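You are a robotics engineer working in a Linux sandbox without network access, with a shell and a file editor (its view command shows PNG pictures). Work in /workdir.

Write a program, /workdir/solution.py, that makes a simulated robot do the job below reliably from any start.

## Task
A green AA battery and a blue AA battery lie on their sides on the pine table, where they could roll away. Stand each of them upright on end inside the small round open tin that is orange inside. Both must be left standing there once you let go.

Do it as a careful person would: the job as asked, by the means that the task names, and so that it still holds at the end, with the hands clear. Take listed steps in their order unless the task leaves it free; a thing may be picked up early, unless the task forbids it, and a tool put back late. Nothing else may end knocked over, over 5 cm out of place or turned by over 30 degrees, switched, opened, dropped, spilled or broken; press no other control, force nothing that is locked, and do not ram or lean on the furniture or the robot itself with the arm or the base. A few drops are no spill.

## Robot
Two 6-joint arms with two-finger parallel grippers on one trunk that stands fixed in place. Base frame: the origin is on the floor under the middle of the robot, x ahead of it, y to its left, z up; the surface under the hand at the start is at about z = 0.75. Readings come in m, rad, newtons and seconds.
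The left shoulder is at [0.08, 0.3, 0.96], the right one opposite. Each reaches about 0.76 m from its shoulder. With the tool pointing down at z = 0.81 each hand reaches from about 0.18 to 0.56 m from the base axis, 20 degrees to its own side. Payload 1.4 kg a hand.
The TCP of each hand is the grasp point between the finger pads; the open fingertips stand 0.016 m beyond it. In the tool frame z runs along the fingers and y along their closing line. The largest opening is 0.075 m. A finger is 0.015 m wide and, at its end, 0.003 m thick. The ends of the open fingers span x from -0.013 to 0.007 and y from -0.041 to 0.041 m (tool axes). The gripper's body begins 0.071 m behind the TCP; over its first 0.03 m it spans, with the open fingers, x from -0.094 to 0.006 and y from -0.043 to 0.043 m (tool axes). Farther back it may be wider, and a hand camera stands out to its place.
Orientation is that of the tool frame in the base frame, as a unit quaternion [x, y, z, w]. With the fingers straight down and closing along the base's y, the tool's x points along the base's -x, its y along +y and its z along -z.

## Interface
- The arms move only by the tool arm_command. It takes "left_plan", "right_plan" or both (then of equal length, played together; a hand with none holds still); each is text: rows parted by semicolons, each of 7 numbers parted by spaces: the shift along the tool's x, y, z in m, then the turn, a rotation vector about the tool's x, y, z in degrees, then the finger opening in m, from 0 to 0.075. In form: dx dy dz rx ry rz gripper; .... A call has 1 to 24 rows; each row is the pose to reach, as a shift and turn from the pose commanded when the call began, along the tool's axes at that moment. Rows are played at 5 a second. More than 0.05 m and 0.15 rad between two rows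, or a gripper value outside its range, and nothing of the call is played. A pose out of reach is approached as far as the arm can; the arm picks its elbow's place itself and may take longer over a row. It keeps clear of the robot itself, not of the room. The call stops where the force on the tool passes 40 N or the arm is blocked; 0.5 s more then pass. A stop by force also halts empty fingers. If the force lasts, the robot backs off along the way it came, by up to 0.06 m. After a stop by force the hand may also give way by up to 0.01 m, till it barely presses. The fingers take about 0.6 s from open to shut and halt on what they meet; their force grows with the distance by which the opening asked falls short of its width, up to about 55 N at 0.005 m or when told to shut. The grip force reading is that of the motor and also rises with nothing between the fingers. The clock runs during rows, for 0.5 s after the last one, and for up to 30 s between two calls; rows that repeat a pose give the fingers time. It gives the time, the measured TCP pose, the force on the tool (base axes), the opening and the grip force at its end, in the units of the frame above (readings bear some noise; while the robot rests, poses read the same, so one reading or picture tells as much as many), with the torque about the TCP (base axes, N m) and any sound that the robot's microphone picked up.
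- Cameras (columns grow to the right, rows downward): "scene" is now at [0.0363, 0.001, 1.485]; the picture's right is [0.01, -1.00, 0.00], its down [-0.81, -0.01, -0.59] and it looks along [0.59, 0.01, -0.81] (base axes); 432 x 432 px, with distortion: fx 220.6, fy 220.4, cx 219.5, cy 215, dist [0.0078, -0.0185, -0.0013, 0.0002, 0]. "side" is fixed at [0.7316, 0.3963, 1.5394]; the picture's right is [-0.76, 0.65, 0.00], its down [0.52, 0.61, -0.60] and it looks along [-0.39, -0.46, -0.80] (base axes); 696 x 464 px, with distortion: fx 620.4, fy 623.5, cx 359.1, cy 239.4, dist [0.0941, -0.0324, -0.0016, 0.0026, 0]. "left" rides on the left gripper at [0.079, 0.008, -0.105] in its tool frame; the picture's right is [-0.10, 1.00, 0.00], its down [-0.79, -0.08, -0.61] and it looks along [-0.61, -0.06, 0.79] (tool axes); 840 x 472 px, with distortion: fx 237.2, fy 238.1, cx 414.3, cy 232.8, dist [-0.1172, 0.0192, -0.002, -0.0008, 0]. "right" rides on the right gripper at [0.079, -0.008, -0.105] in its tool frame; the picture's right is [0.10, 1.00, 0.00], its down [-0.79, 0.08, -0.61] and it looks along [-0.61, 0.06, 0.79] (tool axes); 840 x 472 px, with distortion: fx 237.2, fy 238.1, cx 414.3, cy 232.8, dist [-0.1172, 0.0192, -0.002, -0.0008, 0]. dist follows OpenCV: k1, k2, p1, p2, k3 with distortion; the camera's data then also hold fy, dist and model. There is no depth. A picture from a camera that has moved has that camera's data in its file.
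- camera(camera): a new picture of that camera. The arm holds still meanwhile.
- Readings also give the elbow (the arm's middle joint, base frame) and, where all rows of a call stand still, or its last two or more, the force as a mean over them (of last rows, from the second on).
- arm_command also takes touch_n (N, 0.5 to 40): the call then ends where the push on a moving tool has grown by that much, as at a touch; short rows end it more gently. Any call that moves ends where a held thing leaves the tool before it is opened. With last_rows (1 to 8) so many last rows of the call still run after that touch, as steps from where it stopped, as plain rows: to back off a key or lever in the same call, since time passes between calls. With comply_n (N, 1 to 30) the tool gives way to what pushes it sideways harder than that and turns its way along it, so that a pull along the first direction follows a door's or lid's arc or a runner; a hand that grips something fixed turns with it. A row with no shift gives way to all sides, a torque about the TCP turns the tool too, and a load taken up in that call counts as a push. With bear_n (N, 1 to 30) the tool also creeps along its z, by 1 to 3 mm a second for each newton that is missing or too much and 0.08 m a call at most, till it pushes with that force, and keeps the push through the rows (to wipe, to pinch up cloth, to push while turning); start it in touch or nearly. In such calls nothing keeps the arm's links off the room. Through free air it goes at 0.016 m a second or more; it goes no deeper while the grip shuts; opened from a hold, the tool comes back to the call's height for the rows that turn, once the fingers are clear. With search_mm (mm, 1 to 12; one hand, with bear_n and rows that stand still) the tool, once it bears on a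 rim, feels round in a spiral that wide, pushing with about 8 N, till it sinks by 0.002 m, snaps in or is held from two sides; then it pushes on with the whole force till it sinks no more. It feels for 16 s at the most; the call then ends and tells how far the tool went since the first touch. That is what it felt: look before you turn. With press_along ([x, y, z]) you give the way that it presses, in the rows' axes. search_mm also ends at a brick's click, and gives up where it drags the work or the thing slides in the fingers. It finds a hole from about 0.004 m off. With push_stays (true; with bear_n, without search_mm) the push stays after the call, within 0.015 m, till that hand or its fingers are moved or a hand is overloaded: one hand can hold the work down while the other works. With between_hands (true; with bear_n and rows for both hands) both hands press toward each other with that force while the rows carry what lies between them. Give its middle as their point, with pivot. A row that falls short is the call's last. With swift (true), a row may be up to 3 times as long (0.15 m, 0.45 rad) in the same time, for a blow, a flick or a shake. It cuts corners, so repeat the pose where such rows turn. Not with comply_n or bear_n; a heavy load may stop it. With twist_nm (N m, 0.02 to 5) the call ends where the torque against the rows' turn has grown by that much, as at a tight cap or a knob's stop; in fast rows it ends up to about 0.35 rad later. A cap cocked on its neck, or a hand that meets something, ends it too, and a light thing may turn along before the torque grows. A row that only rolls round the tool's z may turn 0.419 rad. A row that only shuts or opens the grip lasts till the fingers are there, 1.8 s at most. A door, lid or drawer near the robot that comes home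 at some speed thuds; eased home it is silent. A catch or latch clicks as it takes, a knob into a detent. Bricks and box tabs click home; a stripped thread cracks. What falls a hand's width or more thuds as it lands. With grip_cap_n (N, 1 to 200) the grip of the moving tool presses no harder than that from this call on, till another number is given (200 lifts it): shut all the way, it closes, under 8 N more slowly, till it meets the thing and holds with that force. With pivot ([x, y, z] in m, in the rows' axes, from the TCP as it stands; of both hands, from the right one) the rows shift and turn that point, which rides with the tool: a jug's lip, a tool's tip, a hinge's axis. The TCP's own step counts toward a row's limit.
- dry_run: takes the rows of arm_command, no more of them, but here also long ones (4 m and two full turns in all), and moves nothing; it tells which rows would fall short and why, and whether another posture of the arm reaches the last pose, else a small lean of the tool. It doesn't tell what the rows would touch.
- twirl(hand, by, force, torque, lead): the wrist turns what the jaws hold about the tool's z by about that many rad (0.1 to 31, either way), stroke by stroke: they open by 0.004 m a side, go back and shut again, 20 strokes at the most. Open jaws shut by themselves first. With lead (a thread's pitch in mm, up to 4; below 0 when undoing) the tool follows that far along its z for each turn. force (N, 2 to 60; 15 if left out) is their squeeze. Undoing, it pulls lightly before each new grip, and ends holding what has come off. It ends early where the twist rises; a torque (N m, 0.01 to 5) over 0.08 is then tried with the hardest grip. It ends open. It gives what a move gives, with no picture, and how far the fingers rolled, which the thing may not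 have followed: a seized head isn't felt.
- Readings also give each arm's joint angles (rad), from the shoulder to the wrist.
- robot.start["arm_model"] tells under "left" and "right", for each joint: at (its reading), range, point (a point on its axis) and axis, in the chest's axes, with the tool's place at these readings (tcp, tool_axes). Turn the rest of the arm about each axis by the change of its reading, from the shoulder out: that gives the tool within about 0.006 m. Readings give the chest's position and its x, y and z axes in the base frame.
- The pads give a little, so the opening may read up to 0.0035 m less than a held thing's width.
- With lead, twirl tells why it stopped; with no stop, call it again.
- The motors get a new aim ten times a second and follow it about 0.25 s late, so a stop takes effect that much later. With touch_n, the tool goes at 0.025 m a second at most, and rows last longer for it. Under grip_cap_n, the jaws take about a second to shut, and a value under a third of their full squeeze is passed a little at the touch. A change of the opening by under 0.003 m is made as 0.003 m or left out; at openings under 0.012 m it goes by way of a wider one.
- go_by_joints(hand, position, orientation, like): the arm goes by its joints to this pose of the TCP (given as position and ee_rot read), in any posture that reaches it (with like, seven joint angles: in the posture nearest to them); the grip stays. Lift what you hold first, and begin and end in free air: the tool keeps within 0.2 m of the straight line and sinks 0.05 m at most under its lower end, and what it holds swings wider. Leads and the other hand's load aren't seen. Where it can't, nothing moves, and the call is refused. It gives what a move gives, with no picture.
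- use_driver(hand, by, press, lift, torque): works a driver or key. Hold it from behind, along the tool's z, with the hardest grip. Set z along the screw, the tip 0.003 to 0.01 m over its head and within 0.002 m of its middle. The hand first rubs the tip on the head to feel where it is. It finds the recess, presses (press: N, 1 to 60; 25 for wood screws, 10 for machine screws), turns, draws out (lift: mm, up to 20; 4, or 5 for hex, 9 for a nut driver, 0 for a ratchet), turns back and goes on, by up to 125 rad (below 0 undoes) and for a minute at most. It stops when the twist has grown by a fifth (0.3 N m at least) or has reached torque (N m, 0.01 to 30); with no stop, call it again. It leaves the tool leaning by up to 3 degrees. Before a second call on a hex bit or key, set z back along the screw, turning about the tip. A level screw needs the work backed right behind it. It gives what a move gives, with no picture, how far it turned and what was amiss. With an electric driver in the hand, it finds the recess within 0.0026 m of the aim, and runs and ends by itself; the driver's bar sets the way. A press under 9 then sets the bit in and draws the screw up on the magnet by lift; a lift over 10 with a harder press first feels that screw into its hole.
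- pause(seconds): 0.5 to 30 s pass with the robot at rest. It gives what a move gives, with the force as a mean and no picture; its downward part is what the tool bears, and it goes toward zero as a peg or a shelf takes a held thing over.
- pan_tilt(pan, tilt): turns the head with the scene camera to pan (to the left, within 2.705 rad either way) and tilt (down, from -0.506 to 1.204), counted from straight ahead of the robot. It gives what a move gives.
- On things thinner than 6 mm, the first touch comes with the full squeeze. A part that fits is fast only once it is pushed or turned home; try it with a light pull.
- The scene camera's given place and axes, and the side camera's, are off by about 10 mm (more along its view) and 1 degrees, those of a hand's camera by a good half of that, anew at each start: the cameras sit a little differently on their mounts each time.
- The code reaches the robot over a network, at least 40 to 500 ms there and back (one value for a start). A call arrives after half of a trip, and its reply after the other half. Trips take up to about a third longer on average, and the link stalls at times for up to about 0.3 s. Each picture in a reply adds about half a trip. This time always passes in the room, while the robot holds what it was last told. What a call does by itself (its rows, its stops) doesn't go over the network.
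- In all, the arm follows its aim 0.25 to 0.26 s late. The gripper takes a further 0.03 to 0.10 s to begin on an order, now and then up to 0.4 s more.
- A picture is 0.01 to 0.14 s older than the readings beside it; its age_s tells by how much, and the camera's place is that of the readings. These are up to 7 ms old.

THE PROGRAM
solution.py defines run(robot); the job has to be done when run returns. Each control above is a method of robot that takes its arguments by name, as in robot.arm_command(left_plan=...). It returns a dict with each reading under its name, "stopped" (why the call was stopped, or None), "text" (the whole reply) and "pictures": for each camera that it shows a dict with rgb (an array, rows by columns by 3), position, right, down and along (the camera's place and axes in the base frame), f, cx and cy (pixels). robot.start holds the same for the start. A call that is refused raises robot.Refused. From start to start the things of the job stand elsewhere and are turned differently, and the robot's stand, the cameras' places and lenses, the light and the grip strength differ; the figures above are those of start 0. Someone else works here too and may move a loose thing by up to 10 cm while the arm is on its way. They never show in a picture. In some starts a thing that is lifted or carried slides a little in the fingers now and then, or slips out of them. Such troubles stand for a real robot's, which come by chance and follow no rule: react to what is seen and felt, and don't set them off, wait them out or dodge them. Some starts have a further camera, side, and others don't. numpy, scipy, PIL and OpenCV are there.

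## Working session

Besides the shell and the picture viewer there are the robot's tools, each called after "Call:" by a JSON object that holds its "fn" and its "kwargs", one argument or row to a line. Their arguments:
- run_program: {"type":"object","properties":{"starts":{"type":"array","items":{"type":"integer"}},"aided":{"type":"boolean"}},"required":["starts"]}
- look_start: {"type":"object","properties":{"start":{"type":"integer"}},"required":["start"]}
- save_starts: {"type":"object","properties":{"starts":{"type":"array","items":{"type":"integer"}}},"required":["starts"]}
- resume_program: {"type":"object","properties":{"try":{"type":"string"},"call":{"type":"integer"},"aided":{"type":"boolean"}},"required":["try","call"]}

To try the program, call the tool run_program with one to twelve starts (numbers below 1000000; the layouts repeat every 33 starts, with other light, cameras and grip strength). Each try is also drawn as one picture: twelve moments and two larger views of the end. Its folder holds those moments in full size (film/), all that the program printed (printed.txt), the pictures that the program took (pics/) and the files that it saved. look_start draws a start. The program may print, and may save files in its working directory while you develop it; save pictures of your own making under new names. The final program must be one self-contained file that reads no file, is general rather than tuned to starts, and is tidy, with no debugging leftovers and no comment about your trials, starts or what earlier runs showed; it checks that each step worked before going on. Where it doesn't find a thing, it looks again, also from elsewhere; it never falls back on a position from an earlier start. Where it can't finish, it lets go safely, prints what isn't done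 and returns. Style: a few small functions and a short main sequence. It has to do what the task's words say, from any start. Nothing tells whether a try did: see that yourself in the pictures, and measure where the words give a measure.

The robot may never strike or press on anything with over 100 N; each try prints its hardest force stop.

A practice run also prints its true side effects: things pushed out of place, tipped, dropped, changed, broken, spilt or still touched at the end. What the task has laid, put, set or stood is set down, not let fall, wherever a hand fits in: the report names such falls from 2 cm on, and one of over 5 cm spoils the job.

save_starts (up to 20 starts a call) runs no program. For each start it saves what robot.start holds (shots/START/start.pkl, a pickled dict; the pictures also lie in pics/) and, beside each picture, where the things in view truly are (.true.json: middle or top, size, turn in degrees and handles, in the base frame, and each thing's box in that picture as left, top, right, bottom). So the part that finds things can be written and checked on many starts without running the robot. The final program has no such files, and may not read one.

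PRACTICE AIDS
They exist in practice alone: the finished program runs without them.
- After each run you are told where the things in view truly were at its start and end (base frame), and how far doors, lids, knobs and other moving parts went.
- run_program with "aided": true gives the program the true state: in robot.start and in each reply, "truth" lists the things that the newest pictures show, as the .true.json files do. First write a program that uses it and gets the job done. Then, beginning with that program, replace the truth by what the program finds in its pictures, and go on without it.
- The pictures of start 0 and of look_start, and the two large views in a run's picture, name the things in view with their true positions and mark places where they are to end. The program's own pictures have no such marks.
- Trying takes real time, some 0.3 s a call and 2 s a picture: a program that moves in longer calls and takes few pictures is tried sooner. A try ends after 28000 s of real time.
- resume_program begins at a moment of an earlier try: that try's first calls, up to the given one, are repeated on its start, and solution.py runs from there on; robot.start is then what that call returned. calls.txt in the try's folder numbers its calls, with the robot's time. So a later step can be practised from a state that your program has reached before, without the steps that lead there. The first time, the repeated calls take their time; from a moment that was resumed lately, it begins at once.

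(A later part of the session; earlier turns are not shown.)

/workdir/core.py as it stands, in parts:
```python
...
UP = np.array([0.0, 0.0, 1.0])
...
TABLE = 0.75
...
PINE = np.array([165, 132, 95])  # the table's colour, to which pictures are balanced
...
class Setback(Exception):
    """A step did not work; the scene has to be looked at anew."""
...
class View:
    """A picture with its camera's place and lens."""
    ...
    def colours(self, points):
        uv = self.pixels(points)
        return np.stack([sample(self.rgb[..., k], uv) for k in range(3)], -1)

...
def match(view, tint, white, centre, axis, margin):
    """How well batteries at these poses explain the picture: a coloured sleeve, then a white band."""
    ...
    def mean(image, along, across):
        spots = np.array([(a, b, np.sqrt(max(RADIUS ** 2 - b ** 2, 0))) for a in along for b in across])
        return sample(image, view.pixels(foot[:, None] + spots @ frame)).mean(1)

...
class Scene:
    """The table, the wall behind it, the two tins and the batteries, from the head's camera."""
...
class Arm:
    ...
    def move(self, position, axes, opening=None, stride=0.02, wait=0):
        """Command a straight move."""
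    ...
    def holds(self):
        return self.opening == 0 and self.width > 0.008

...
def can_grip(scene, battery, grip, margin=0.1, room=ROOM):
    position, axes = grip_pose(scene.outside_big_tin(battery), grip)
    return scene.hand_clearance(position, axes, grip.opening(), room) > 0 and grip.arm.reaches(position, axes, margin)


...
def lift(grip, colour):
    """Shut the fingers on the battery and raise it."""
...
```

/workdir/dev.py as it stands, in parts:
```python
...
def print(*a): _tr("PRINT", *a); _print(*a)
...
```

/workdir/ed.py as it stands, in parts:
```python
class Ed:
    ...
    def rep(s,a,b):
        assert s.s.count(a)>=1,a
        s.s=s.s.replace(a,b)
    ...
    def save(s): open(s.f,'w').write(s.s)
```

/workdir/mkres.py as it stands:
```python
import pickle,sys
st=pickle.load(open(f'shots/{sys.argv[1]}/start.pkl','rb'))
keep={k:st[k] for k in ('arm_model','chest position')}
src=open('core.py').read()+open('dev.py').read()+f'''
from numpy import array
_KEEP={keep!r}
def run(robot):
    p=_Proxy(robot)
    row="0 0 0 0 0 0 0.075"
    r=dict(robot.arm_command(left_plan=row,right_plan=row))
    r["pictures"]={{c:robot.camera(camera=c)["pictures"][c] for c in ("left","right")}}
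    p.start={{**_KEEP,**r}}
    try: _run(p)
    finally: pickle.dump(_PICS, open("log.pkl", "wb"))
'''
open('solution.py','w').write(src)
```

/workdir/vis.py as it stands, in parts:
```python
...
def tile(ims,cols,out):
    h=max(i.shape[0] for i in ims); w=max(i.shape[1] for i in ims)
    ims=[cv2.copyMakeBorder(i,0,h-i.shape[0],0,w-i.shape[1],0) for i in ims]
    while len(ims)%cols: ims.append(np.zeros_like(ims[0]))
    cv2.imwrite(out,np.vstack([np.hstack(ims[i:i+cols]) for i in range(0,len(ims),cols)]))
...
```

Call:
{"fn": "run_program", "kwargs": {
  "starts": [174,175,176,177,178,179,180,181,182,183,184,185],
  "aided": false
}}

```text
start 174: the program ran to its end; ended at 344 s after 262 calls; force stops 0; side effects: none; picture: runs/034_start174/film.png
truly, at the start (base frame, m): rechargeable aa battery middle [0.343, 0.314, 0.757], turned -13.0 degrees; round pick tin middle [0.52, 0.163, 0.84], turned 0.0 degrees; rechargeable aa battery middle [0.557, -0.026, 0.757], turned -95.0 degrees; lid middle [0.54, 0.163, 0.82], turned 0.0 degrees; tin of toffees middle [0.54, 0.163, 0.788], turned 0.0 degrees; eraser middle [0.65, 0.383, 0.756], turned 0.0 degrees; pick tin lid middle [0.7, -0.017, 0.753], turned 0.0 degrees
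truly, at the end (base frame, m): rechargeable aa battery middle [0.54, 0.167, 0.858], turned -134.0 degrees; round pick tin middle [0.52, 0.163, 0.84], turned 0.0 degrees; rechargeable aa battery middle [0.509, 0.161, 0.858], turned 92.0 degrees
Setback: the blue battery slipped out
The right arm could not be parked: stopped in row 1 (right hand): the held thing left the tool; the commanded pose is now the measured one
Setback: stopped (right hand): the held thing left the tool; the commanded pose is now the measured one
The green battery stands in the tin.
The blue battery stands in the tin.

start 175: the program ran to its end; ended at 153 s after 152 calls; force stops 0; side effects: none; picture: runs/034_start175/film.png
truly, at the start (base frame, m): rechargeable aa battery middle [0.513, 0.299, 0.757], turned 175.0 degrees; round pick tin middle [0.52, 0.061, 0.84], turned 0.0 degrees; rechargeable aa battery middle [0.308, -0.149, 0.757], turned 36.0 degrees; lid middle [0.54, 0.061, 0.82], turned 0.0 degrees; eraser middle [0.65, 0.281, 0.756], turned 0.0 degrees; tin of toffees middle [0.54, 0.061, 0.788], turned 0.0 degrees; pick tin lid middle [0.7, -0.119, 0.753], turned 0.0 degrees
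truly, at the end (base frame, m): rechargeable aa battery middle [0.541, 0.061, 0.858], turned 126.0 degrees; round pick tin middle [0.52, 0.061, 0.84], turned 0.0 degrees; rechargeable aa battery middle [0.505, 0.057, 0.858], turned -133.0 degrees
The green battery stands in the tin.
The blue battery stands in the tin.

start 176: the program crashed; ended at 13 s after 10 calls; force stops 0; side effects: none; picture: runs/034_start176/film.png
truly, at the start (base frame, m): rechargeable aa battery middle [0.591, 0.172, 0.757], turned 113.0 degrees; round pick tin middle [0.552, -0.02, 0.84], turned 0.0 degrees; rechargeable aa battery middle [0.525, -0.197, 0.757], turned -142.0 degrees; eraser middle [0.682, 0.2, 0.756], turned 0.0 degrees; lid middle [0.572, -0.02, 0.82], turned 0.0 degrees; tin of toffees middle [0.572, -0.02, 0.788], turned 0.0 degrees; pick tin lid middle [0.732, -0.2, 0.753], turned 0.0 degrees
truly, at the end (base frame, m): rechargeable aa battery middle [0.591, 0.172, 0.757], turned 113.0 degrees; round pick tin middle [0.552, -0.02, 0.84], turned 0.0 degrees; rechargeable aa battery middle [0.525, -0.197, 0.757], turned -142.0 degrees
Traceback (most recent call last):
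  File "solution.py", line 859, in run
    standing = attempt(robot, arms, colour, standing, tries[colour])
  File "solution.py", line 829, in attempt
    scene = Scene(robot, tilt=(1.0, 0.9, 1.1)[count % 3])
  File "solution.py", line 323, in __init__
    self.top = cv2.convexHull(grid[wood][:, :2].astype(np.float32))
               ~~~~~~~~~~~~~~^^^^^^^^^^^^^^^^^^^^^^^^^^^^^^^^^^^^^^
cv2.error: OpenCV(4.12.0) /io/opencv/modules/imgproc/src/convhull.cpp:143: error: (-215:Assertion failed) total >= 0 && (depth == CV_32F || depth == CV_32S) in function 'convexHull'

start 177: the program ran to its end; ended at 234 s after 237 calls; force stops 0; side effects: none; picture: runs/034_start177/film.png
truly, at the start (base frame, m): rechargeable aa battery middle [0.342, 0.175, 0.757], turned 157.0 degrees; round pick tin middle [0.462, 0.08, 0.84], turned 45.0 degrees; rechargeable aa battery middle [0.596, -0.156, 0.757], turned -128.0 degrees; eraser middle [0.398, 0.327, 0.756], turned 45.0 degrees; lid middle [0.476, 0.094, 0.82], turned 45.0 degrees; tin of toffees middle [0.476, 0.094, 0.788], turned 45.0 degrees; pick tin lid middle [0.716, 0.08, 0.753], turned 45.0 degrees
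truly, at the end (base frame, m): rechargeable aa battery middle [0.483, 0.08, 0.858], turned 121.0 degrees; round pick tin middle [0.462, 0.08, 0.84], turned 45.0 degrees; rechargeable aa battery middle [0.449, 0.077, 0.858], turned -119.0 degrees; eraser middle [0.398, 0.327, 0.756], turned 45.0 degrees
Setback: the green battery is not where it was
The green battery stands in the tin.
The blue battery stands in the tin.

start 178: the program ran to its end; ended at 194 s after 178 calls; force stops 0; side effects: none; picture: runs/034_start178/film.png
truly, at the start (base frame, m): rechargeable aa battery middle [0.498, 0.388, 0.757], turned -11.0 degrees; round pick tin middle [0.52, 0.117, 0.84], turned 0.0 degrees; rechargeable aa battery middle [0.425, -0.162, 0.757], turned 125.0 degrees; lid middle [0.54, 0.117, 0.82], turned 0.0 degrees; tin of toffees middle [0.54, 0.117, 0.788], turned 0.0 degrees; eraser middle [0.65, 0.337, 0.756], turned 0.0 degrees; pick tin lid middle [0.7, -0.063, 0.753], turned 0.0 degrees
truly, at the end (base frame, m): rechargeable aa battery middle [0.537, 0.121, 0.858], turned -40.0 degrees; round pick tin middle [0.52, 0.117, 0.84], turned 0.0 degrees; rechargeable aa battery middle [0.506, 0.117, 0.858], turned -150.0 degrees
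The green battery stands in the tin.
The blue battery stands in the tin.

start 179: the program ran to its end; ended at 186 s after 204 calls; force stops 0; side effects: none; picture: runs/034_start179/film.png
truly, at the start (base frame, m): rechargeable aa battery middle [0.526, 0.153, 0.757], turned -49.0 degrees; round pick tin middle [0.52, -0.135, 0.84], turned 0.0 degrees; rechargeable aa battery middle [0.488, -0.454, 0.757], turned 6.0 degrees; lid middle [0.54, -0.135, 0.82], turned 0.0 degrees; tin of toffees middle [0.54, -0.135, 0.788], turned 0.0 degrees; pick tin lid middle [0.7, -0.315, 0.753], turned 0.0 degrees; eraser middle [0.65, 0.085, 0.756], turned 0.0 degrees
truly, at the end (base frame, m): rechargeable aa battery middle [0.539, -0.144, 0.858], turned 140.0 degrees; round pick tin middle [0.52, -0.135, 0.84], turned 0.0 degrees; rechargeable aa battery middle [0.51, -0.13, 0.858], turned -177.0 degrees
The green battery stands in the tin.
The blue battery stands in the tin.

start 180: the program ran to its end; ended at 149 s after 157 calls; force stops 0; side effects: none; picture: runs/034_start180/film.png
truly, at the start (base frame, m): rechargeable aa battery middle [0.323, 0.338, 0.757], turned -18.0 degrees; round pick tin middle [0.52, 0.123, 0.84], turned 0.0 degrees; rechargeable aa battery middle [0.373, -0.032, 0.757], turned 9.0 degrees; lid middle [0.54, 0.123, 0.82], turned 0.0 degrees; tin of toffees middle [0.54, 0.123, 0.788], turned 0.0 degrees; eraser middle [0.65, 0.343, 0.756], turned 0.0 degrees; pick tin lid middle [0.7, -0.057, 0.753], turned 0.0 degrees
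truly, at the end (base frame, m): rechargeable aa battery middle [0.537, 0.126, 0.858], turned 10.0 degrees; round pick tin middle [0.52, 0.123, 0.84], turned 0.0 degrees; rechargeable aa battery middle [0.506, 0.121, 0.858], turned -140.0 degrees
Setback: the green battery is not where it was
The green battery stands in the tin.
The blue battery stands in the tin.

start 181: the program ran to its end; ended at 118 s after 121 calls; force stops 0; side effects: none; picture: runs/034_start181/film.png
truly, at the start (base frame, m): rechargeable aa battery middle [0.401, 0.325, 0.757], turned 13.0 degrees; round pick tin middle [0.52, -0.007, 0.84], turned 0.0 degrees; rechargeable aa battery middle [0.508, -0.154, 0.757], turned -59.0 degrees; eraser middle [0.65, 0.213, 0.756], turned 0.0 degrees; lid middle [0.54, -0.007, 0.82], turned 0.0 degrees; tin of toffees middle [0.54, -0.007, 0.788], turned 0.0 degrees; pick tin lid middle [0.7, -0.187, 0.753], turned 0.0 degrees
truly, at the end (base frame, m): rechargeable aa battery middle [0.537, -0.007, 0.858], turned 144.0 degrees; round pick tin middle [0.52, -0.007, 0.84], turned 0.0 degrees; rechargeable aa battery middle [0.51, -0.006, 0.858], turned -159.0 degrees
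The green battery stands in the tin.
The blue battery stands in the tin.

start 182: the program ran to its end; ended at 238 s after 198 calls; force stops 0; side effects: none; picture: runs/034_start182/film.png
truly, at the start (base frame, m): rechargeable aa battery middle [0.582, 0.146, 0.757], turned -58.0 degrees; round pick tin middle [0.57, -0.066, 0.84], turned 0.0 degrees; rechargeable aa battery middle [0.612, -0.283, 0.757], turned -6.0 degrees; lid middle [0.59, -0.066, 0.82], turned 0.0 degrees; tin of toffees middle [0.59, -0.066, 0.788], turned 0.0 degrees; eraser middle [0.7, 0.154, 0.756], turned 0.0 degrees; pick tin lid middle [0.75, -0.246, 0.753], turned 0.0 degrees
truly, at the end (base frame, m): rechargeable aa battery middle [0.59, -0.073, 0.858], turned 146.0 degrees; round pick tin middle [0.57, -0.066, 0.84], turned 0.0 degrees; rechargeable aa battery middle [0.556, -0.064, 0.858], turned -133.0 degrees
The green battery stands in the tin.
The blue battery stands in the tin.

start 183: the program ran to its end; ended at 210 s after 181 calls; force stops 0; side effects: none; picture: runs/034_start183/film.png
truly, at the start (base frame, m): rechargeable aa battery middle [0.361, 0.136, 0.757], turned 57.0 degrees; round pick tin middle [0.518, 0.065, 0.84], turned 45.0 degrees; rechargeable aa battery middle [0.614, -0.218, 0.757], turned -31.0 degrees; eraser middle [0.454, 0.313, 0.756], turned 45.0 degrees; lid middle [0.532, 0.079, 0.82], turned 45.0 degrees; tin of toffees middle [0.532, 0.079, 0.788], turned 45.0 degrees
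truly, at the end (base frame, m): rechargeable aa battery middle [0.536, 0.066, 0.858], turned -55.0 degrees; round pick tin middle [0.518, 0.065, 0.84], turned 45.0 degrees; rechargeable aa battery middle [0.504, 0.062, 0.858], turned 127.0 degrees; eraser middle [0.454, 0.313, 0.756], turned 45.0 degrees
Setback: stopped (left hand): the held thing left the tool; the commanded pose is now the measured one
The green battery stands in the tin.
The blue battery stands in the tin.

start 184: the program ran to its end; ended at 149 s after 159 calls; force stops 0; side effects: none; picture: runs/034_start184/film.png
truly, at the start (base frame, m): rechargeable aa battery middle [0.574, 0.369, 0.757], turned 35.0 degrees; round pick tin middle [0.52, 0.176, 0.84], turned 0.0 degrees; rechargeable aa battery middle [0.371, 0.061, 0.757], turned -54.0 degrees; pick tin lid middle [0.7, -0.004, 0.753], turned 0.0 degrees
truly, at the end (base frame, m): rechargeable aa battery middle [0.537, 0.183, 0.858], turned 145.0 degrees; round pick tin middle [0.52, 0.176, 0.84], turned 0.0 degrees; rechargeable aa battery middle [0.509, 0.177, 0.858], turned -145.0 degrees
The green battery stands in the tin.
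The blue battery stands in the tin.

start 185: the program ran to its end; ended at 711 s after 526 calls; force stops 0; side effects: cell on the floor; picture: runs/034_start185/film.png
truly, at the start (base frame, m): rechargeable aa battery middle [0.344, 0.068, 0.757], turned 23.0 degrees; round pick tin middle [0.484, 0.031, 0.84], turned 45.0 degrees; rechargeable aa battery middle [0.518, -0.126, 0.757], turned -170.0 degrees; eraser middle [0.42, 0.279, 0.756], turned 45.0 degrees; lid middle [0.498, 0.045, 0.82], turned 45.0 degrees; tin of toffees middle [0.498, 0.045, 0.788], turned 45.0 degrees
truly, at the end (base frame, m): rechargeable aa battery middle [0.5, 0.032, 0.858], turned 140.0 degrees; round pick tin middle [0.484, 0.031, 0.84], turned 45.0 degrees; rechargeable aa battery middle [0.111, -0.54, 0.007], turned -26.0 degrees; eraser middle [0.42, 0.279, 0.756], turned 45.0 degrees
Setback: the blue battery is not where it was
Setback: stopped (right hand): the held thing left the tool; the commanded pose is now the measured one
Setback: the blue battery is not in view
Setback: the blue battery is not in view
Setback: the blue battery is not in view
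Setback: the blue battery is not in view
Setback: the blue battery is not in view
Setback: the blue battery is not in view
Setback: the blue battery is not in view
Setback: the blue battery is not in view
Setback: the blue battery is not in view
Setback: the blue battery is not in view
The green battery stands in the tin.
Not done: the blue battery is not seen standing in the tin.
```

```bash
cd /workdir && ls runs/034_start176 runs/034_start176/pics; ls runs/034_start185/pics | head -60; sed -n 1,200p runs/034_start185/calls.txt | tr '\n' ';' | cut -c1-4500
```

```text
runs/034_start176:
calls.txt
film
film.png
pics
printed.txt
solution.py

runs/034_start176/pics:
000_left.json
000_left.png
000_right.json
000_right.png
000_scene.json
000_scene.png
000_side.json
000_side.png
012_scene.json
012_scene.png
000_left.json
000_left.png
000_right.json
000_right.png
000_scene.json
000_scene.png
000_side.json
000_side.png
012_scene.json
012_scene.png
019_left.json
019_left.png
023_left.json
023_left.png
026_left.json
026_left.png
038_left.json
038_left.png
066_left.json
066_left.png
069_left.json
069_left.png
073_left.json
073_left.png
085_left.json
085_left.png
095_left.json
095_left.png
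099_left.json
099_left.png
102_left.json
102_left.png
106_left.json
106_left.png
119_left.json
119_left.png
126_scene.json
126_scene.png
132_right.json
132_right.png
135_right.json
135_right.png
142_scene.json
142_scene.png
147_right.json
147_right.png
151_right.json
151_right.png
154_right.json
154_right.png
165_right.json
165_right.png
176_scene.json
176_scene.png
183_left.json
183_left.png
189_left.json
189_left.png
192_left.json
192_left.png
1 1.8 s arm_command;2 3.0 s go_by_joints;3 4.6 s go_by_joints;4 6.2 s go_by_joints;5 8.1 s arm_command;6 9.3 s go_by_joints;7 10.9 s go_by_joints;8 12.5 s go_by_joints;9 13.9 s pan_tilt;10 14.3 s camera;11 16.4 s arm_command;12 18.0 s go_by_joints;13 19.7 s go_by_joints;14 21.3 s go_by_joints;15 22.8 s pause;16 23.2 s camera;17 24.9 s arm_command;18 26.3 s pause;19 26.7 s camera;20 28.1 s arm_command;21 29.5 s pause;22 29.9 s camera;23 31.6 s arm_command;24 32.6 s arm_command;25 33.7 s arm_command;26 34.8 s arm_command;27 35.9 s arm_command;28 37.0 s arm_command;29 38.1 s arm_command;30 39.2 s arm_command;31 40.6 s pause;32 41.0 s camera;33 42.7 s arm_command;34 44.2 s arm_command;35 45.5 s go_by_joints;36 47.0 s go_by_joints;37 48.2 s arm_command;38 49.4 s arm_command;39 50.5 s arm_command;40 51.6 s arm_command;41 52.7 s arm_command;42 53.8 s arm_command;43 54.9 s arm_command;44 56.0 s arm_command;45 57.7 s arm_command;46 59.1 s arm_command;47 61.2 s arm_command;48 62.6 s arm_command;49 63.9 s go_by_joints;50 65.3 s go_by_joints;51 66.7 s go_by_joints;52 68.0 s go_by_joints;53 69.5 s pause;54 69.9 s camera;55 71.3 s arm_command;56 72.8 s pause;57 73.2 s camera;58 75.0 s arm_command;59 76.4 s pause;60 76.8 s camera;61 78.2 s arm_command;62 79.3 s arm_command;63 80.5 s arm_command;64 81.6 s arm_command;65 82.7 s arm_command;66 83.8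 s arm_command;67 85.0 s arm_command;68 86.1 s arm_command;69 87.5 s pause;70 88.0 s camera;71 89.7 s arm_command;72 91.2 s arm_command;73 92.3 s go_by_joints;74 93.7 s go_by_joints;75 95.1 s go_by_joints;76 96.5 s go_by_joints;77 97.9 s pause;78 98.2 s camera;79 100.8 s arm_command;80 102.2 s pause;81 102.6 s camera;82 104.5 s arm_command;83 105.9 s pause;84 106.3 s camera;85 108.4 s arm_command;86 109.8 s pause;87 110.2 s camera;88 112.9 s arm_command;89 114.1 s arm_command;90 115.3 s arm_command;91 116.4 s arm_command;92 117.5 s arm_command;93 119.2 s arm_command;94 120.5 s arm_command;95 122.4 s arm_command;96 124.2 s arm_command;97 125.6 s pause;98 126.0 s camera;99 129.0 s arm_command;100 130.1 s go_by_joints;101 131.8 s go_by_joints;102 133.5 s go_by_joints;103 134.9 s pan_tilt;104 135.4 s camera;105 139.3 s arm_command;106 141.0 s go_by_joints;107 142.6 s go_by_joints;108 144.0 s pause;109 144.4 s camera;110 146.1 s arm_command;111 147.6 s pause;112 147.9 s camera;113 150.3 s arm_command;114 151.6 s go_by_joints;115 153.3 s go_by_joints;116 154.9 s go_by_joints;117 156.6 s pan_tilt;118 157.0 s camera;119 160.6 s arm_command;120 162.2 s go_by_joints;121 163.7 s go_by_joints;122 165.2 s pause;123 165.6 s camera;124 167.3 s arm_command;125 168.7 s pause;126 169.1 s camera;127 170.7 s arm_command;128 172.1 s pause;129 172.5 s camera;130 173.9 s arm_command;131 175.1 s arm_command;132 176.3 s arm_command;133 177.4 s arm_command;134 178.5 s arm_command;135 179.6 s arm_command;136 180.7 s arm_command;137 181.8 s arm_command;138 183.2 s pause;139 183.5 s camera;140 185.6 s arm_command;141 187.3 s arm_command;142 188.2 s go_by_joints;143 190.1 s arm_command;144 191.6 s go_by_joints;145 193.2 s go_by_joints;146 194.8 s go_by_joints;147 196.4 s pan_tilt;148 196.8 s camera;149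 198.3 s arm_command;150 199.9 s go_by_joints;151 201.6 s go_by_joints;152 203.1 s go_by_joints;153 204.2 s go_by_joints;154 205.7 s pause;155 206.1 s camera;156 208.3 s go_by_joints;157 209.6 s go_by_joints;158 211.0 s go_by_joints;159 212.4 s pause;160 212.8 s camera;161 215.1 s go_by_joints;162 216.5 s pause;163 216.9 s camera;164 218.9 s go_by_joints;165 220.5 s go_by_joints;166 222.1 s go_by_joints;167 223.8 s arm_command;168 225.4 s go_by_joints;169 227.0 s go_by_joints;170 228.6 s go_by_joints;171 229.7 s go_by_joints;172 231.2 s pause;173 231.7 s camera;174 234.0 s go_by_joints;175 235.3 s go_by_joints;176 236.7 s go_by_joints;177 238.1 s pause;178 238.5 s camera;179 240.4 s go_by_joints;180 241.8 s pause;181 242.2 s camera;182 243.6 s go_by_joints;183 245.2 s go_by_joints;184 246.9 s go_by_joints;185 248.4 s pan_tilt;186 248.9 s camera;187 250.2 s arm_command;188 251.7 s go_by_joints;189 253.2 s go_by_joints;190 254.7 s go_by_joints;191 255.8 s go_by_joints;192 257.3 s pause;193 257.8 s camera;194 259.9 s go_by_joints;195 261.4 s go_by_joints;196 262.7 s go_by_joints;197 264.1 s pause;198 264.6 s camera;199 267.1 s go_by_joints;200 268.5 s pause;
```

View /workdir/runs/034_start176/film.png

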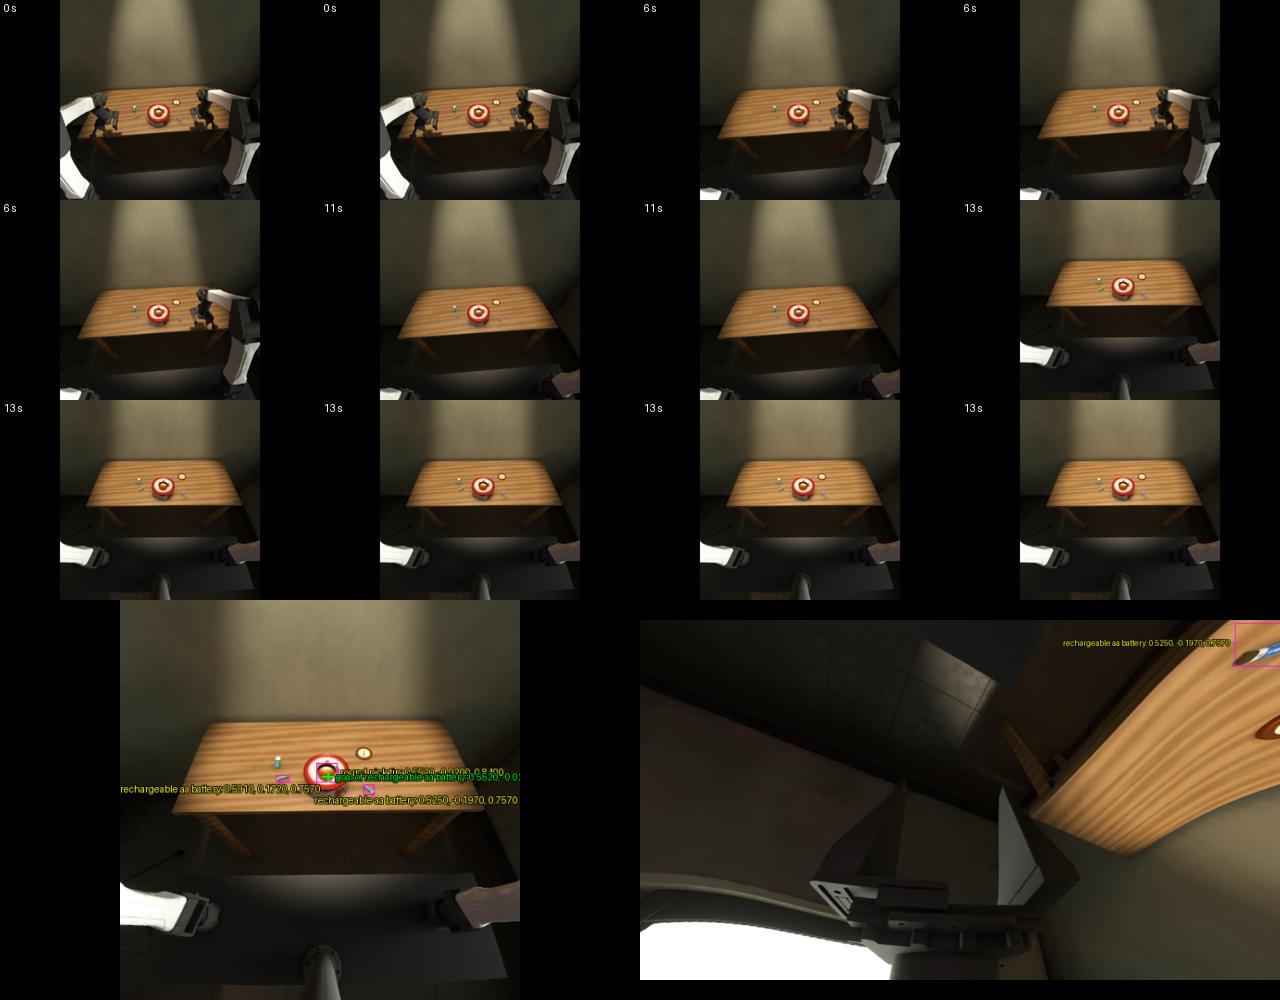

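```bash
cd /workdir && cat t_heads5.py; cat pic.py; cat runs/034_start176/pics/012_scene.json | head -c 900; echo; python3 - <<'E'
import json,cv2,numpy as np
exec(open('/workdir/core.py').read())
def load(p):
    j=json.load(open(p+'.json')); j['rgb']=cv2.imread(p+'.png')[...,::-1]
    return View({'pictures':{'c':j}},'c')
v=load('/workdir/runs/034_start176/pics/012_scene')
x, y = np.mgrid[0.3:0.7:0.02, -0.3:0.3:0.02]
c=v.colours(np.stack([x, y, TABLE + 0 * x], -1))
print(np.median(c,(0,1)), np.round(np.median(c,1)[:,0]))
E
```

```text
import pickle,sys,collections,os,json
exec(open('core.py').read())
from multiprocessing import Pool
def log(*a,**k): pass
class Fake:
    def __init__(s,p): s.p=p
    def camera(s,camera): return {'pictures':{camera:s.p}}
    def pan_tilt(s,**k): pass
D=[(n,c,p,T) for n,c,p,T in pickle.load(open('heads2.pkl','rb'))][::(1 if len(sys.argv)>1 else 1000)]
for s in sorted(map(int,os.listdir('shots'))):
    st=pickle.load(open(f'shots/{s}/start.pkl','rb')); T=json.load(open(f'shots/{s}/pics/000_scene.true.json'))
    D.append((str(s),0,st['pictures']['scene'],T if isinstance(T,list) else T.get('things',T)))
def one(i):
    name,n,p,T=D[i]; out=[]
    try: sc=Scene(Fake(p),1)
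    except Setback as e: return [(name,n,str(e))]
    v=sc.view; B=[t for t in T if 'batt' in t['name']]
    tin=[t for t in T if t['name']=='round pick tin']
    if not tin: return [(name,'no tin truth')]
    tin=tin[0]; bias=(sc.tin-tin['centre'])*[1,1,0]
    if np.linalg.norm(sc.tin-sc.lid)>.03: out.append((name,n,'tin-lid',np.round(sc.tin-sc.lid,3)))
    out.append(('AREA',cv2.contourArea(sc.top),sc.wall-sc.lid@sc.back,name))
    for colour in COLOURS:
        b=sc.find_battery(v,colour)
        if b is None:
            if len(B)==2 and B[COLOURS.index(colour)]['centre'][2]<.85: out.append((name,n,colour,'none'))
        else:
            t=min(B,key=lambda t:np.linalg.norm((b.centre-t['centre']-bias)[:2])) if B else dict(centre=np.zeros(3)); z=t['centre'][2]
            err=np.linalg.norm((b.centre-t['centre']-bias)[:2])
            if err>.02 or b.stands()!=(.765<z<.8) or z>.85: out.append((name,n,colour,len(B),round(float(err),3),z,bool(b.stands()),round(float(b.score),2)))
    return out
cv2.setNumThreads(1)
with Pool() as P: R=sum(P.map(one,range(len(D)),4),[])
for r in R:
    if r[0]!='AREA': print(r)
A=np.array([r[1:3] for r in R if r[0]=='AREA']); print(np.percentile(A,[0,5,50,95,100],axis=0))
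# pic.py out cols scale crop run:call[,call..] ...
import sys,pickle,cv2,numpy as np,glob
from vis import tile
out,cols,sc,crop=sys.argv[1],int(sys.argv[2]),float(sys.argv[3]),sys.argv[4]; ims=[]
for a in sys.argv[5:]:
    run,calls=a.split(':'); L=pickle.load(open(f'runs/{run}/log.pkl','rb'))
    R=[tuple(map(int,(c.split('-')*2)[:2])) for c in calls.split(',')]
    for n,c,p,T,st in L:
        if any(a<=n<=b for a,b in R):
            im=(255*(p['rgb']/255)**.75).astype(np.uint8)[...,::-1]
            if crop!='-': x0,y0,x1,y1=map(int,crop.split(',')); im=im[y0:y1,x0:x1]
            im=cv2.resize(np.ascontiguousarray(im),None,fx=sc,fy=sc,interpolation=cv2.INTER_CUBIC if sc>1 else cv2.INTER_AREA)
            cv2.putText(im,f'{run[9:]} #{n}',(5,18),0,.55,(255,255,255),1); ims.append(im)
tile(ims,cols,out)
{"position": [0.0317, -0.0001, 1.48], "right": [-0.0013, -1.0, 0.0], "down": [-0.8419, 0.0011, -0.5396], "along": [0.5396, -0.0007, -0.8419], "f": 225.5, "cx": 219.5, "cy": 215.0, "fy": 225.3, "dist": [0.0078, -0.0185, -0.0013, 0.0002, 0], "model": "radial", "age_s": 0.115}
[158.69247  88.94418  57.0837 ] [ 26.  27.  27.  27.  26.  27.  28.  45. 194. 184. 170. 180. 185. 176.
 187. 171. 175. 189. 185. 178.]
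```

View /workdir/runs/034_start185/film.png

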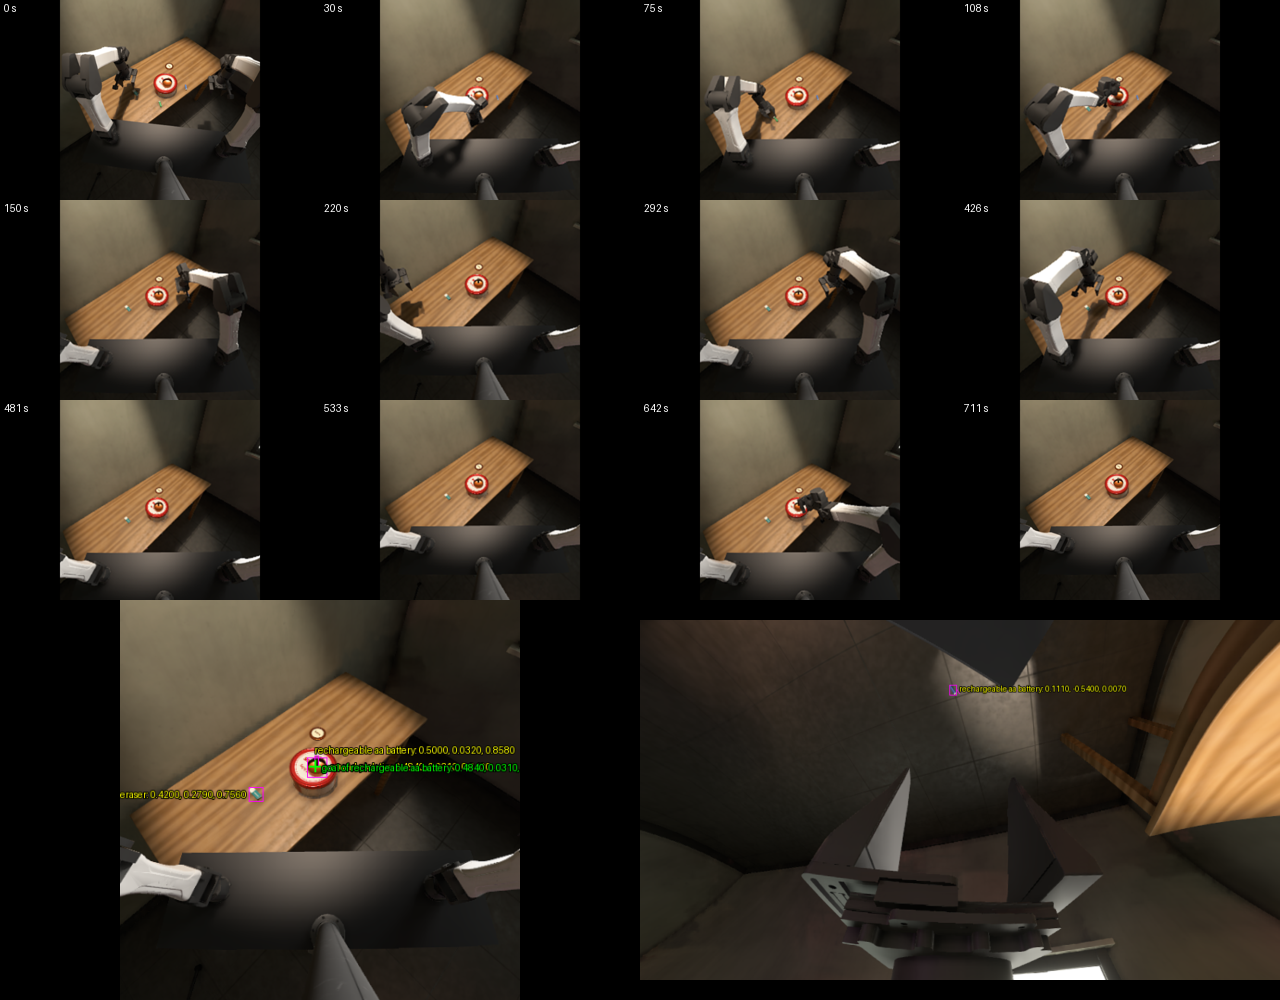

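```bash
cd /workdir && python3 - <<'E'
import json,cv2,numpy as np,glob
from vis import tile
for n in ('126_scene','142_scene','147_right','151_right','154_right','165_right','176_scene'):
    j=json.load(open(f'runs/034_start185/pics/{n}.json')); print(n,j['position'],j['along'])
ims=[]
for n in ('126_scene','142_scene','176_scene'):
    im=cv2.imread(f'runs/034_start185/pics/{n}.png')[110:290,130:330]; ims.append(cv2.resize(im,None,fx=2.2,fy=2.2,interpolation=cv2.INTER_CUBIC))
for n in ('147_right','154_right','165_right'):
    im=cv2.imread(f'runs/034_start185/pics/{n}.png')[38:434,200:640]; ims.append(im)
tile(ims,3,'v/a.png')
E
cat runs/034_start185/printed.txt | head; sed -n 141,143p runs/034_start185/calls.txt
```

```text
126_scene [0.0319, 0.0002, 1.4801] [0.541, 0.0013, -0.841]
142_scene [0.0389, 0.0, 1.4882] [0.6212, 0.0, -0.7836]
147_right [0.4371, -0.2734, 0.8928] [0.851, 0.326, -0.4116]
151_right [0.436, -0.2528, 0.8732] [0.8933, 0.1897, -0.4074]
154_right [0.4299, -0.2429, 0.8538] [0.8915, 0.1814, -0.4151]
165_right [0.4291, -0.2401, 0.8244] [0.8897, 0.1919, -0.4144]
176_scene [0.0241, 0.0, 1.4728] [0.4549, 0.0, -0.8905]
Setback: the blue battery is not where it was
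Setback: stopped (right hand): the held thing left the tool; the commanded pose is now the measured one
Setback: the blue battery is not in view
Setback: the blue battery is not in view
Setback: the blue battery is not in view
Setback: the blue battery is not in view
Setback: the blue battery is not in view
Setback: the blue battery is not in view
Setback: the blue battery is not in view
Setback: the blue battery is not in view
141 187.3 s arm_command
142 188.2 s go_by_joints
143 190.1 s arm_command
```

View /workdir/v/a.png

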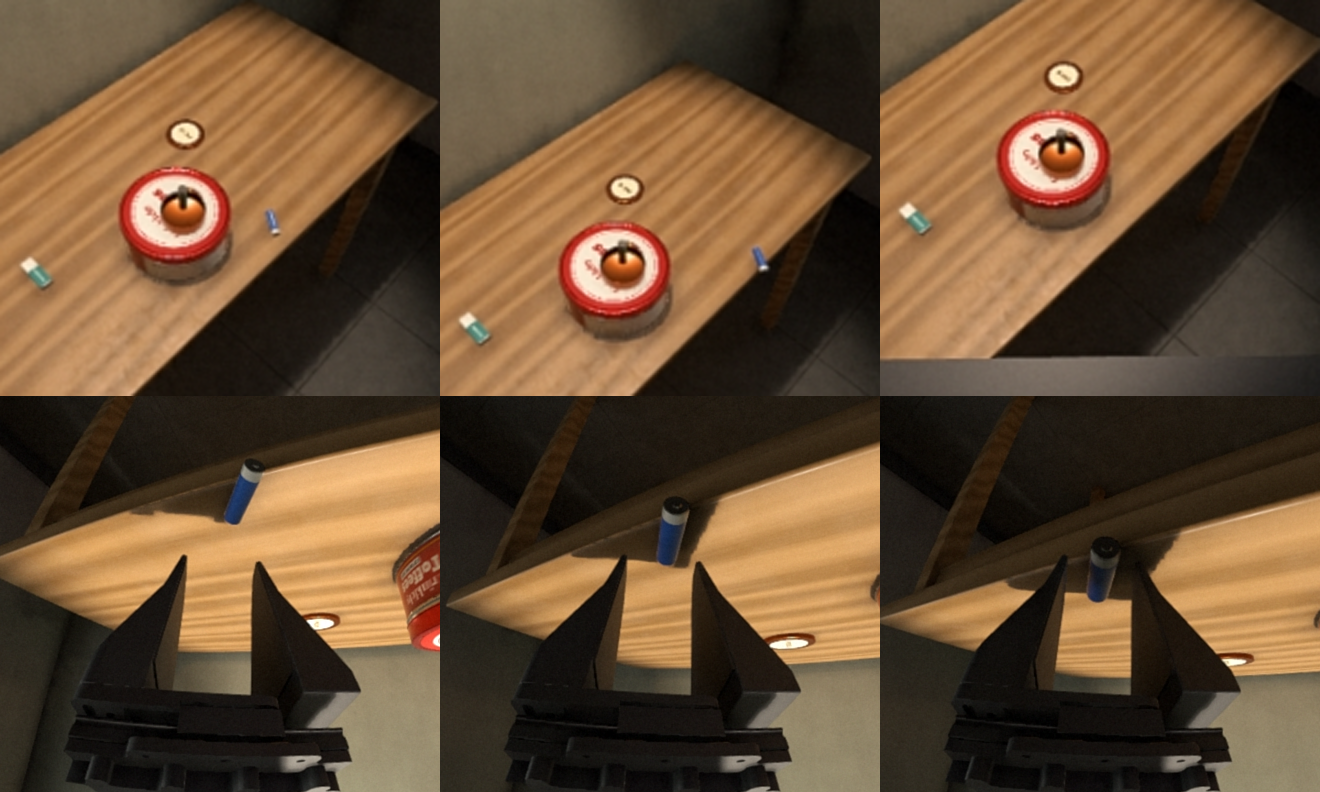

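```bash
cd /workdir && export OMP_NUM_THREADS=1 && cat > t_bal.py <<'E'
import json,cv2,numpy as np,glob,pickle,os
exec(open('core.py').read())
def load(p):
    j=json.load(open(p+'.json')); j['rgb']=cv2.imread(p+'.png')[...,::-1]
    return View({'pictures':{'c':j}},'c')
P=sorted(glob.glob('runs/*/pics/*_scene.png'))+sorted(glob.glob('shots/*/pics/000_scene.png'))
P=[p[:-4] for p in P if ('000_scene' not in p or p.startswith('shots'))]
seen=set(); Q=[]
for p in P:
    k=p.split('/')[1].split('start')[-1]+p.split('/')[0]
    if k not in seen: seen.add(k); Q.append(p)
def old(v):
    x, y = np.mgrid[0.3:0.7:0.02, -0.3:0.3:0.02]
    return np.median(v.colours(np.stack([x, y, TABLE + 0 * x], -1)),(0,1))
def new(v):
    x, y = np.mgrid[0.3:0.7:0.02, -0.3:0.3:0.02]
    c=v.colours(np.stack([x, y, TABLE + 0 * x], -1)).reshape(-1,3)
    k=c[:,1]>0.55*np.percentile(c[:,1],80)
    return np.median(c[k],0),k.mean()
def ref(v):
    x, y = np.mgrid[0.3:0.7:0.01, -0.3:0.3:0.01]
    c=v.colours(np.stack([x, y, TABLE + 0 * x], -1)).reshape(-1,3)
    r,g,b=c.T
    k=(r>90)&(g/r>.6)&(g/r<.92)&(b/g<.85)&(b/g>.4)
    return np.median(c[k],0),k.mean()
R=[]
for p in Q:
    v=load(p); o=old(v); n,f=new(v); r,fr=ref(v)
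    e=lambda a:np.ptp(np.log(a/r))
    R.append((e(o),e(n),np.log(n/r).mean(),np.log(o/r).mean(),f,fr,p))
print(len(R))
for r in sorted(R)[::-1][:8]: print(np.round(r[:6],3),r[6])
print()
for r in sorted(R,key=lambda r:-r[1])[:8]: print(np.round(r[:6],3),r[6])
print(np.percentile([r[:6] for r in R],[5,50,95],axis=0).round(3))
E
python3 t_bal.py
```

```text
205
[ 0.271  0.006  0.018 -0.294  0.522  0.502] runs/034_start176/pics/012_scene
[ 0.106  0.001  0.01  -0.148  0.557  0.574] runs/008_start21/pics/007_scene
[ 0.094  0.015  0.01  -0.125  0.565  0.51 ] shots/11/pics/000_scene
[ 0.073  0.009  0.029 -0.098  0.615  0.538] runs/027_start143/pics/012_scene
[ 0.072  0.004  0.007 -0.171  0.548  0.57 ] shots/21/pics/000_scene
[ 0.071  0.004  0.01  -0.11   0.587  0.52 ] runs/007_start11/pics/007_scene
[ 0.064  0.013  0.004 -0.108  0.6    0.579] shots/516/pics/000_scene
[ 0.063  0.014  0.009 -0.113  0.568  0.5  ] runs/020_start110/pics/012_scene

[ 0.05   0.023  0.031 -0.065  0.662  0.623] shots/513/pics/000_scene
[ 0.04   0.021  0.023 -0.065  0.653  0.604] shots/515/pics/000_scene
[0.01  0.021 0.02  0.008 0.925 0.879] runs/023_start131/pics/012_scene
[ 0.032  0.02   0.019 -0.063  0.69   0.614] runs/008_start18/pics/007_scene
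[ 0.01   0.02   0.015 -0.004  0.885  0.818] shots/6/pics/000_scene
[ 0.005  0.02   0.012 -0.002  0.9    0.824] shots/8/pics/000_scene
[ 0.005  0.019  0.007 -0.009  0.912  0.831] runs/015_start22/pics/012_scene
[ 0.004  0.018  0.013 -0.006  0.898  0.837] shots/23/pics/000_scene
[[ 0.003  0.002  0.    -0.095  0.631  0.587]
 [ 0.01   0.008  0.01  -0.009  0.9    0.829]
 [ 0.061  0.017  0.022  0.003  0.928  0.885]]/workdir/t_bal.py:24: RuntimeWarning: invalid value encountered in divide
  k=(r>90)&(g/r>.6)&(g/r<.92)&(b/g<.85)&(b/g>.4)
```

```bash
cd /workdir && export OMP_NUM_THREADS=1 && cat ed.py && python3 - <<'E'
from ed import Ed
e=Ed()
e.rep('''        self.rgb *= PINE / np.median(self.colours(np.stack([x, y, TABLE + 0 * x], -1)), (0, 1))
''','''        rgb = self.colours(np.stack([x, y, TABLE + 0 * x], -1))
        self.rgb *= PINE / (np.median(rgb[rgb[..., 1] >= 0.55 * np.percentile(rgb[..., 1], 80)], 0) + 0.1)
''')
e.rep('''"""Take out the colour cast, going by the table before the robot."""''','''"""Take out the colour cast, going by the table before the robot and not by the dark floor beside it."""''')
e.rep('''        self.top = cv2.convexHull(''','''        if wood.sum() * step ** 2 < 0.1:
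            raise Setback("the table is not in view")
        self.top = cv2.convexHull(''')
e.save()
E
cat > t_edge.py <<'E'
import json,cv2,numpy as np,glob,re
exec(open('core.py').read())
def log(*a,**k): pass
class Fake:
    def __init__(s,p): s.p=p
    def camera(s,camera): return {'pictures':{camera:s.p}}
    def pan_tilt(s,**k): pass
out=[]
for d in sorted(glob.glob('runs/02[0-9]_*')+glob.glob('runs/03[03]_*')):
    P=[p for p in sorted(glob.glob(d+'/pics/*_scene.png')) if '000_' not in p]
    if not P: continue
    j=json.load(open(P[0][:-4]+'.json')); j['rgb']=cv2.imread(P[0])[...,::-1]
    try: sc=Scene(Fake(j),1)
    except Setback: continue
    cur=[]
    for l in open(d+'/trace.txt'):
        m=re.match(r'\s+#(\d+) ([lr]) t\S+ \[([^\]]*)\].* w([\d.]+)',l)
        if not m: continue
        p=np.array(m[3].split(),float); w=float(m[4])
        if .009<w<.017: cur.append(cv2.pointPolygonTest(sc.top,tuple(p[:2]),True))
        elif cur:
            out.append((d,m[1],cur[0],min(cur),len(cur))); cur=[]
A=np.array([o[2:4] for o in out]); print(len(A))
for t in (0,.02,.04,.06): print(t,(A<t).mean(0).round(3))
for o in sorted(out,key=lambda o:o[3])[:30]: print(o[0],o[1],np.round(o[2:4],3),o[4])
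E
python3 t_edge.py
```

```text
class Ed:
    def __init__(s,f='core.py'): s.f=f; s.s=open(f).read()
    def rep(s,a,b):
        assert s.s.count(a)>=1,a
        s.s=s.s.replace(a,b)
    def between(s,a,b,new):
        i=s.s.index(a); j=s.s.index(b,i) if b else len(s.s); s.s=s.s[:i]+new+s.s[j:]
    def save(s): open(s.f,'w').write(s.s)
303
0 [0. 0.]
0.02 [0.003 0.003]
0.04 [0.013 0.013]
0.06 [0.036 0.063]
runs/030_start158 65 [0.014 0.012] 4
runs/023_start127 71 [0.031 0.03 ] 17
runs/021_start120 44 [0.036 0.033] 11
runs/030_start152 133 [0.039 0.035] 10
runs/027_start144 336 [0.047 0.042] 18
runs/027_start143 234 [0.126 0.046] 17
runs/030_start159 148 [0.053 0.047] 17
runs/021_start110 178 [0.141 0.049] 20
runs/021_start114 103 [0.054 0.049] 17
runs/021_start119 135 [0.057 0.051] 11
runs/021_start120 223 [0.057 0.054] 9
runs/027_start144 288 [0.123 0.054] 10
runs/021_start114 58 [0.121 0.054] 10
runs/020_start102 97 [0.059 0.055] 15
runs/030_start159 101 [0.105 0.056] 11
runs/030_start161 47 [0.058 0.056] 12
runs/023_start123 231 [0.063 0.058] 20
runs/020_start102 58 [0.076 0.059] 9
runs/023_start126 209 [0.065 0.06 ] 17
runs/030_start153 45 [0.063 0.06 ] 11
runs/021_start120 112 [0.064 0.06 ] 34
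runs/033_start168 41 [0.124 0.061] 10
runs/021_start117 98 [0.064 0.063] 11
runs/030_start150 77 [0.069 0.064] 10
runs/021_start120 168 [0.069 0.064] 19
runs/023_start125 53 [0.069 0.065] 17
runs/030_start152 43 [0.067 0.066] 10
runs/027_start141 152 [0.071 0.067] 17
runs/026_start524 46 [0.069 0.068] 11
runs/023_start126 162 [0.086 0.069] 11
```

```bash
cd /workdir && export OMP_NUM_THREADS=1 && python3 - <<'E'
from ed import Ed
e=Ed()
e.rep('''def plans(scene, arms, battery, slot):''','''def inward(scene, battery, grip):
    """The shift that takes a battery from the table's front edge to well over the table, as far as there is room."""
    for far in np.arange(0.07 - cv2.pointPolygonTest(scene.top, tuple(battery.centre[:2]), True), 0, -0.02):
        if can_grip(scene, battery._replace(centre=battery.centre + far * scene.back), grip):
            return far * scene.back
    return np.zeros(3)


def plans(scene, arms, battery, slot):''')
e.rep('''def lift(grip, colour):
    """Shut the fingers on the battery and raise it."""''','''def lift(grip, colour, aside):
    """Shut the fingers on the battery and raise it, moving `aside` as well."""''')
e.rep('''    arm.move(arm.position + 0.045 * UP, arm.aim[1])
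    if not arm.holds():''','''    log("aside", aside)
    arm.move(arm.position + 0.045 * UP + aside, arm.aim[1])
    if not arm.holds():''')
e.rep('''            lift(grip, colour)
''','''            lift(grip, colour, inward(scene, battery, grip))
''')
e.save()
E
awk 'length>120{print FILENAME": "FNR}' core.py; python3 mkres.py 20; echo $((185%33))
```

```text
20
```

Call:
{"fn": "resume_program", "kwargs": {
  "try": "034_start185",
  "call": 116,
  "aided": true
}}

```text
start 185: the program ran to its end; ended at 378 s after 167 calls; force stops 0; side effects: none; picture: runs/035_start185/film.png
truly, at the start (base frame, m): rechargeable aa battery middle [0.344, 0.068, 0.757], turned 23.0 degrees; round pick tin middle [0.484, 0.031, 0.84], turned 45.0 degrees; rechargeable aa battery middle [0.518, -0.126, 0.757], turned -170.0 degrees; eraser middle [0.42, 0.279, 0.756], turned 45.0 degrees; lid middle [0.498, 0.045, 0.82], turned 45.0 degrees; tin of toffees middle [0.498, 0.045, 0.788], turned 45.0 degrees
truly, at the end (base frame, m): rechargeable aa battery middle [0.5, 0.032, 0.858], turned 162.0 degrees; round pick tin middle [0.484, 0.031, 0.84], turned 45.0 degrees; rechargeable aa battery middle [0.469, 0.032, 0.858], turned 40.0 degrees; eraser middle [0.42, 0.279, 0.756], turned 45.0 degrees
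Setback: stopped in row 4 (right hand): the held thing left the tool; the commanded pose is now the measured one
Setback: stopped in row 3 (left hand): the held thing left the tool; the commanded pose is now the measured one
The green battery stands in the tin.
The blue battery stands in the tin.
```

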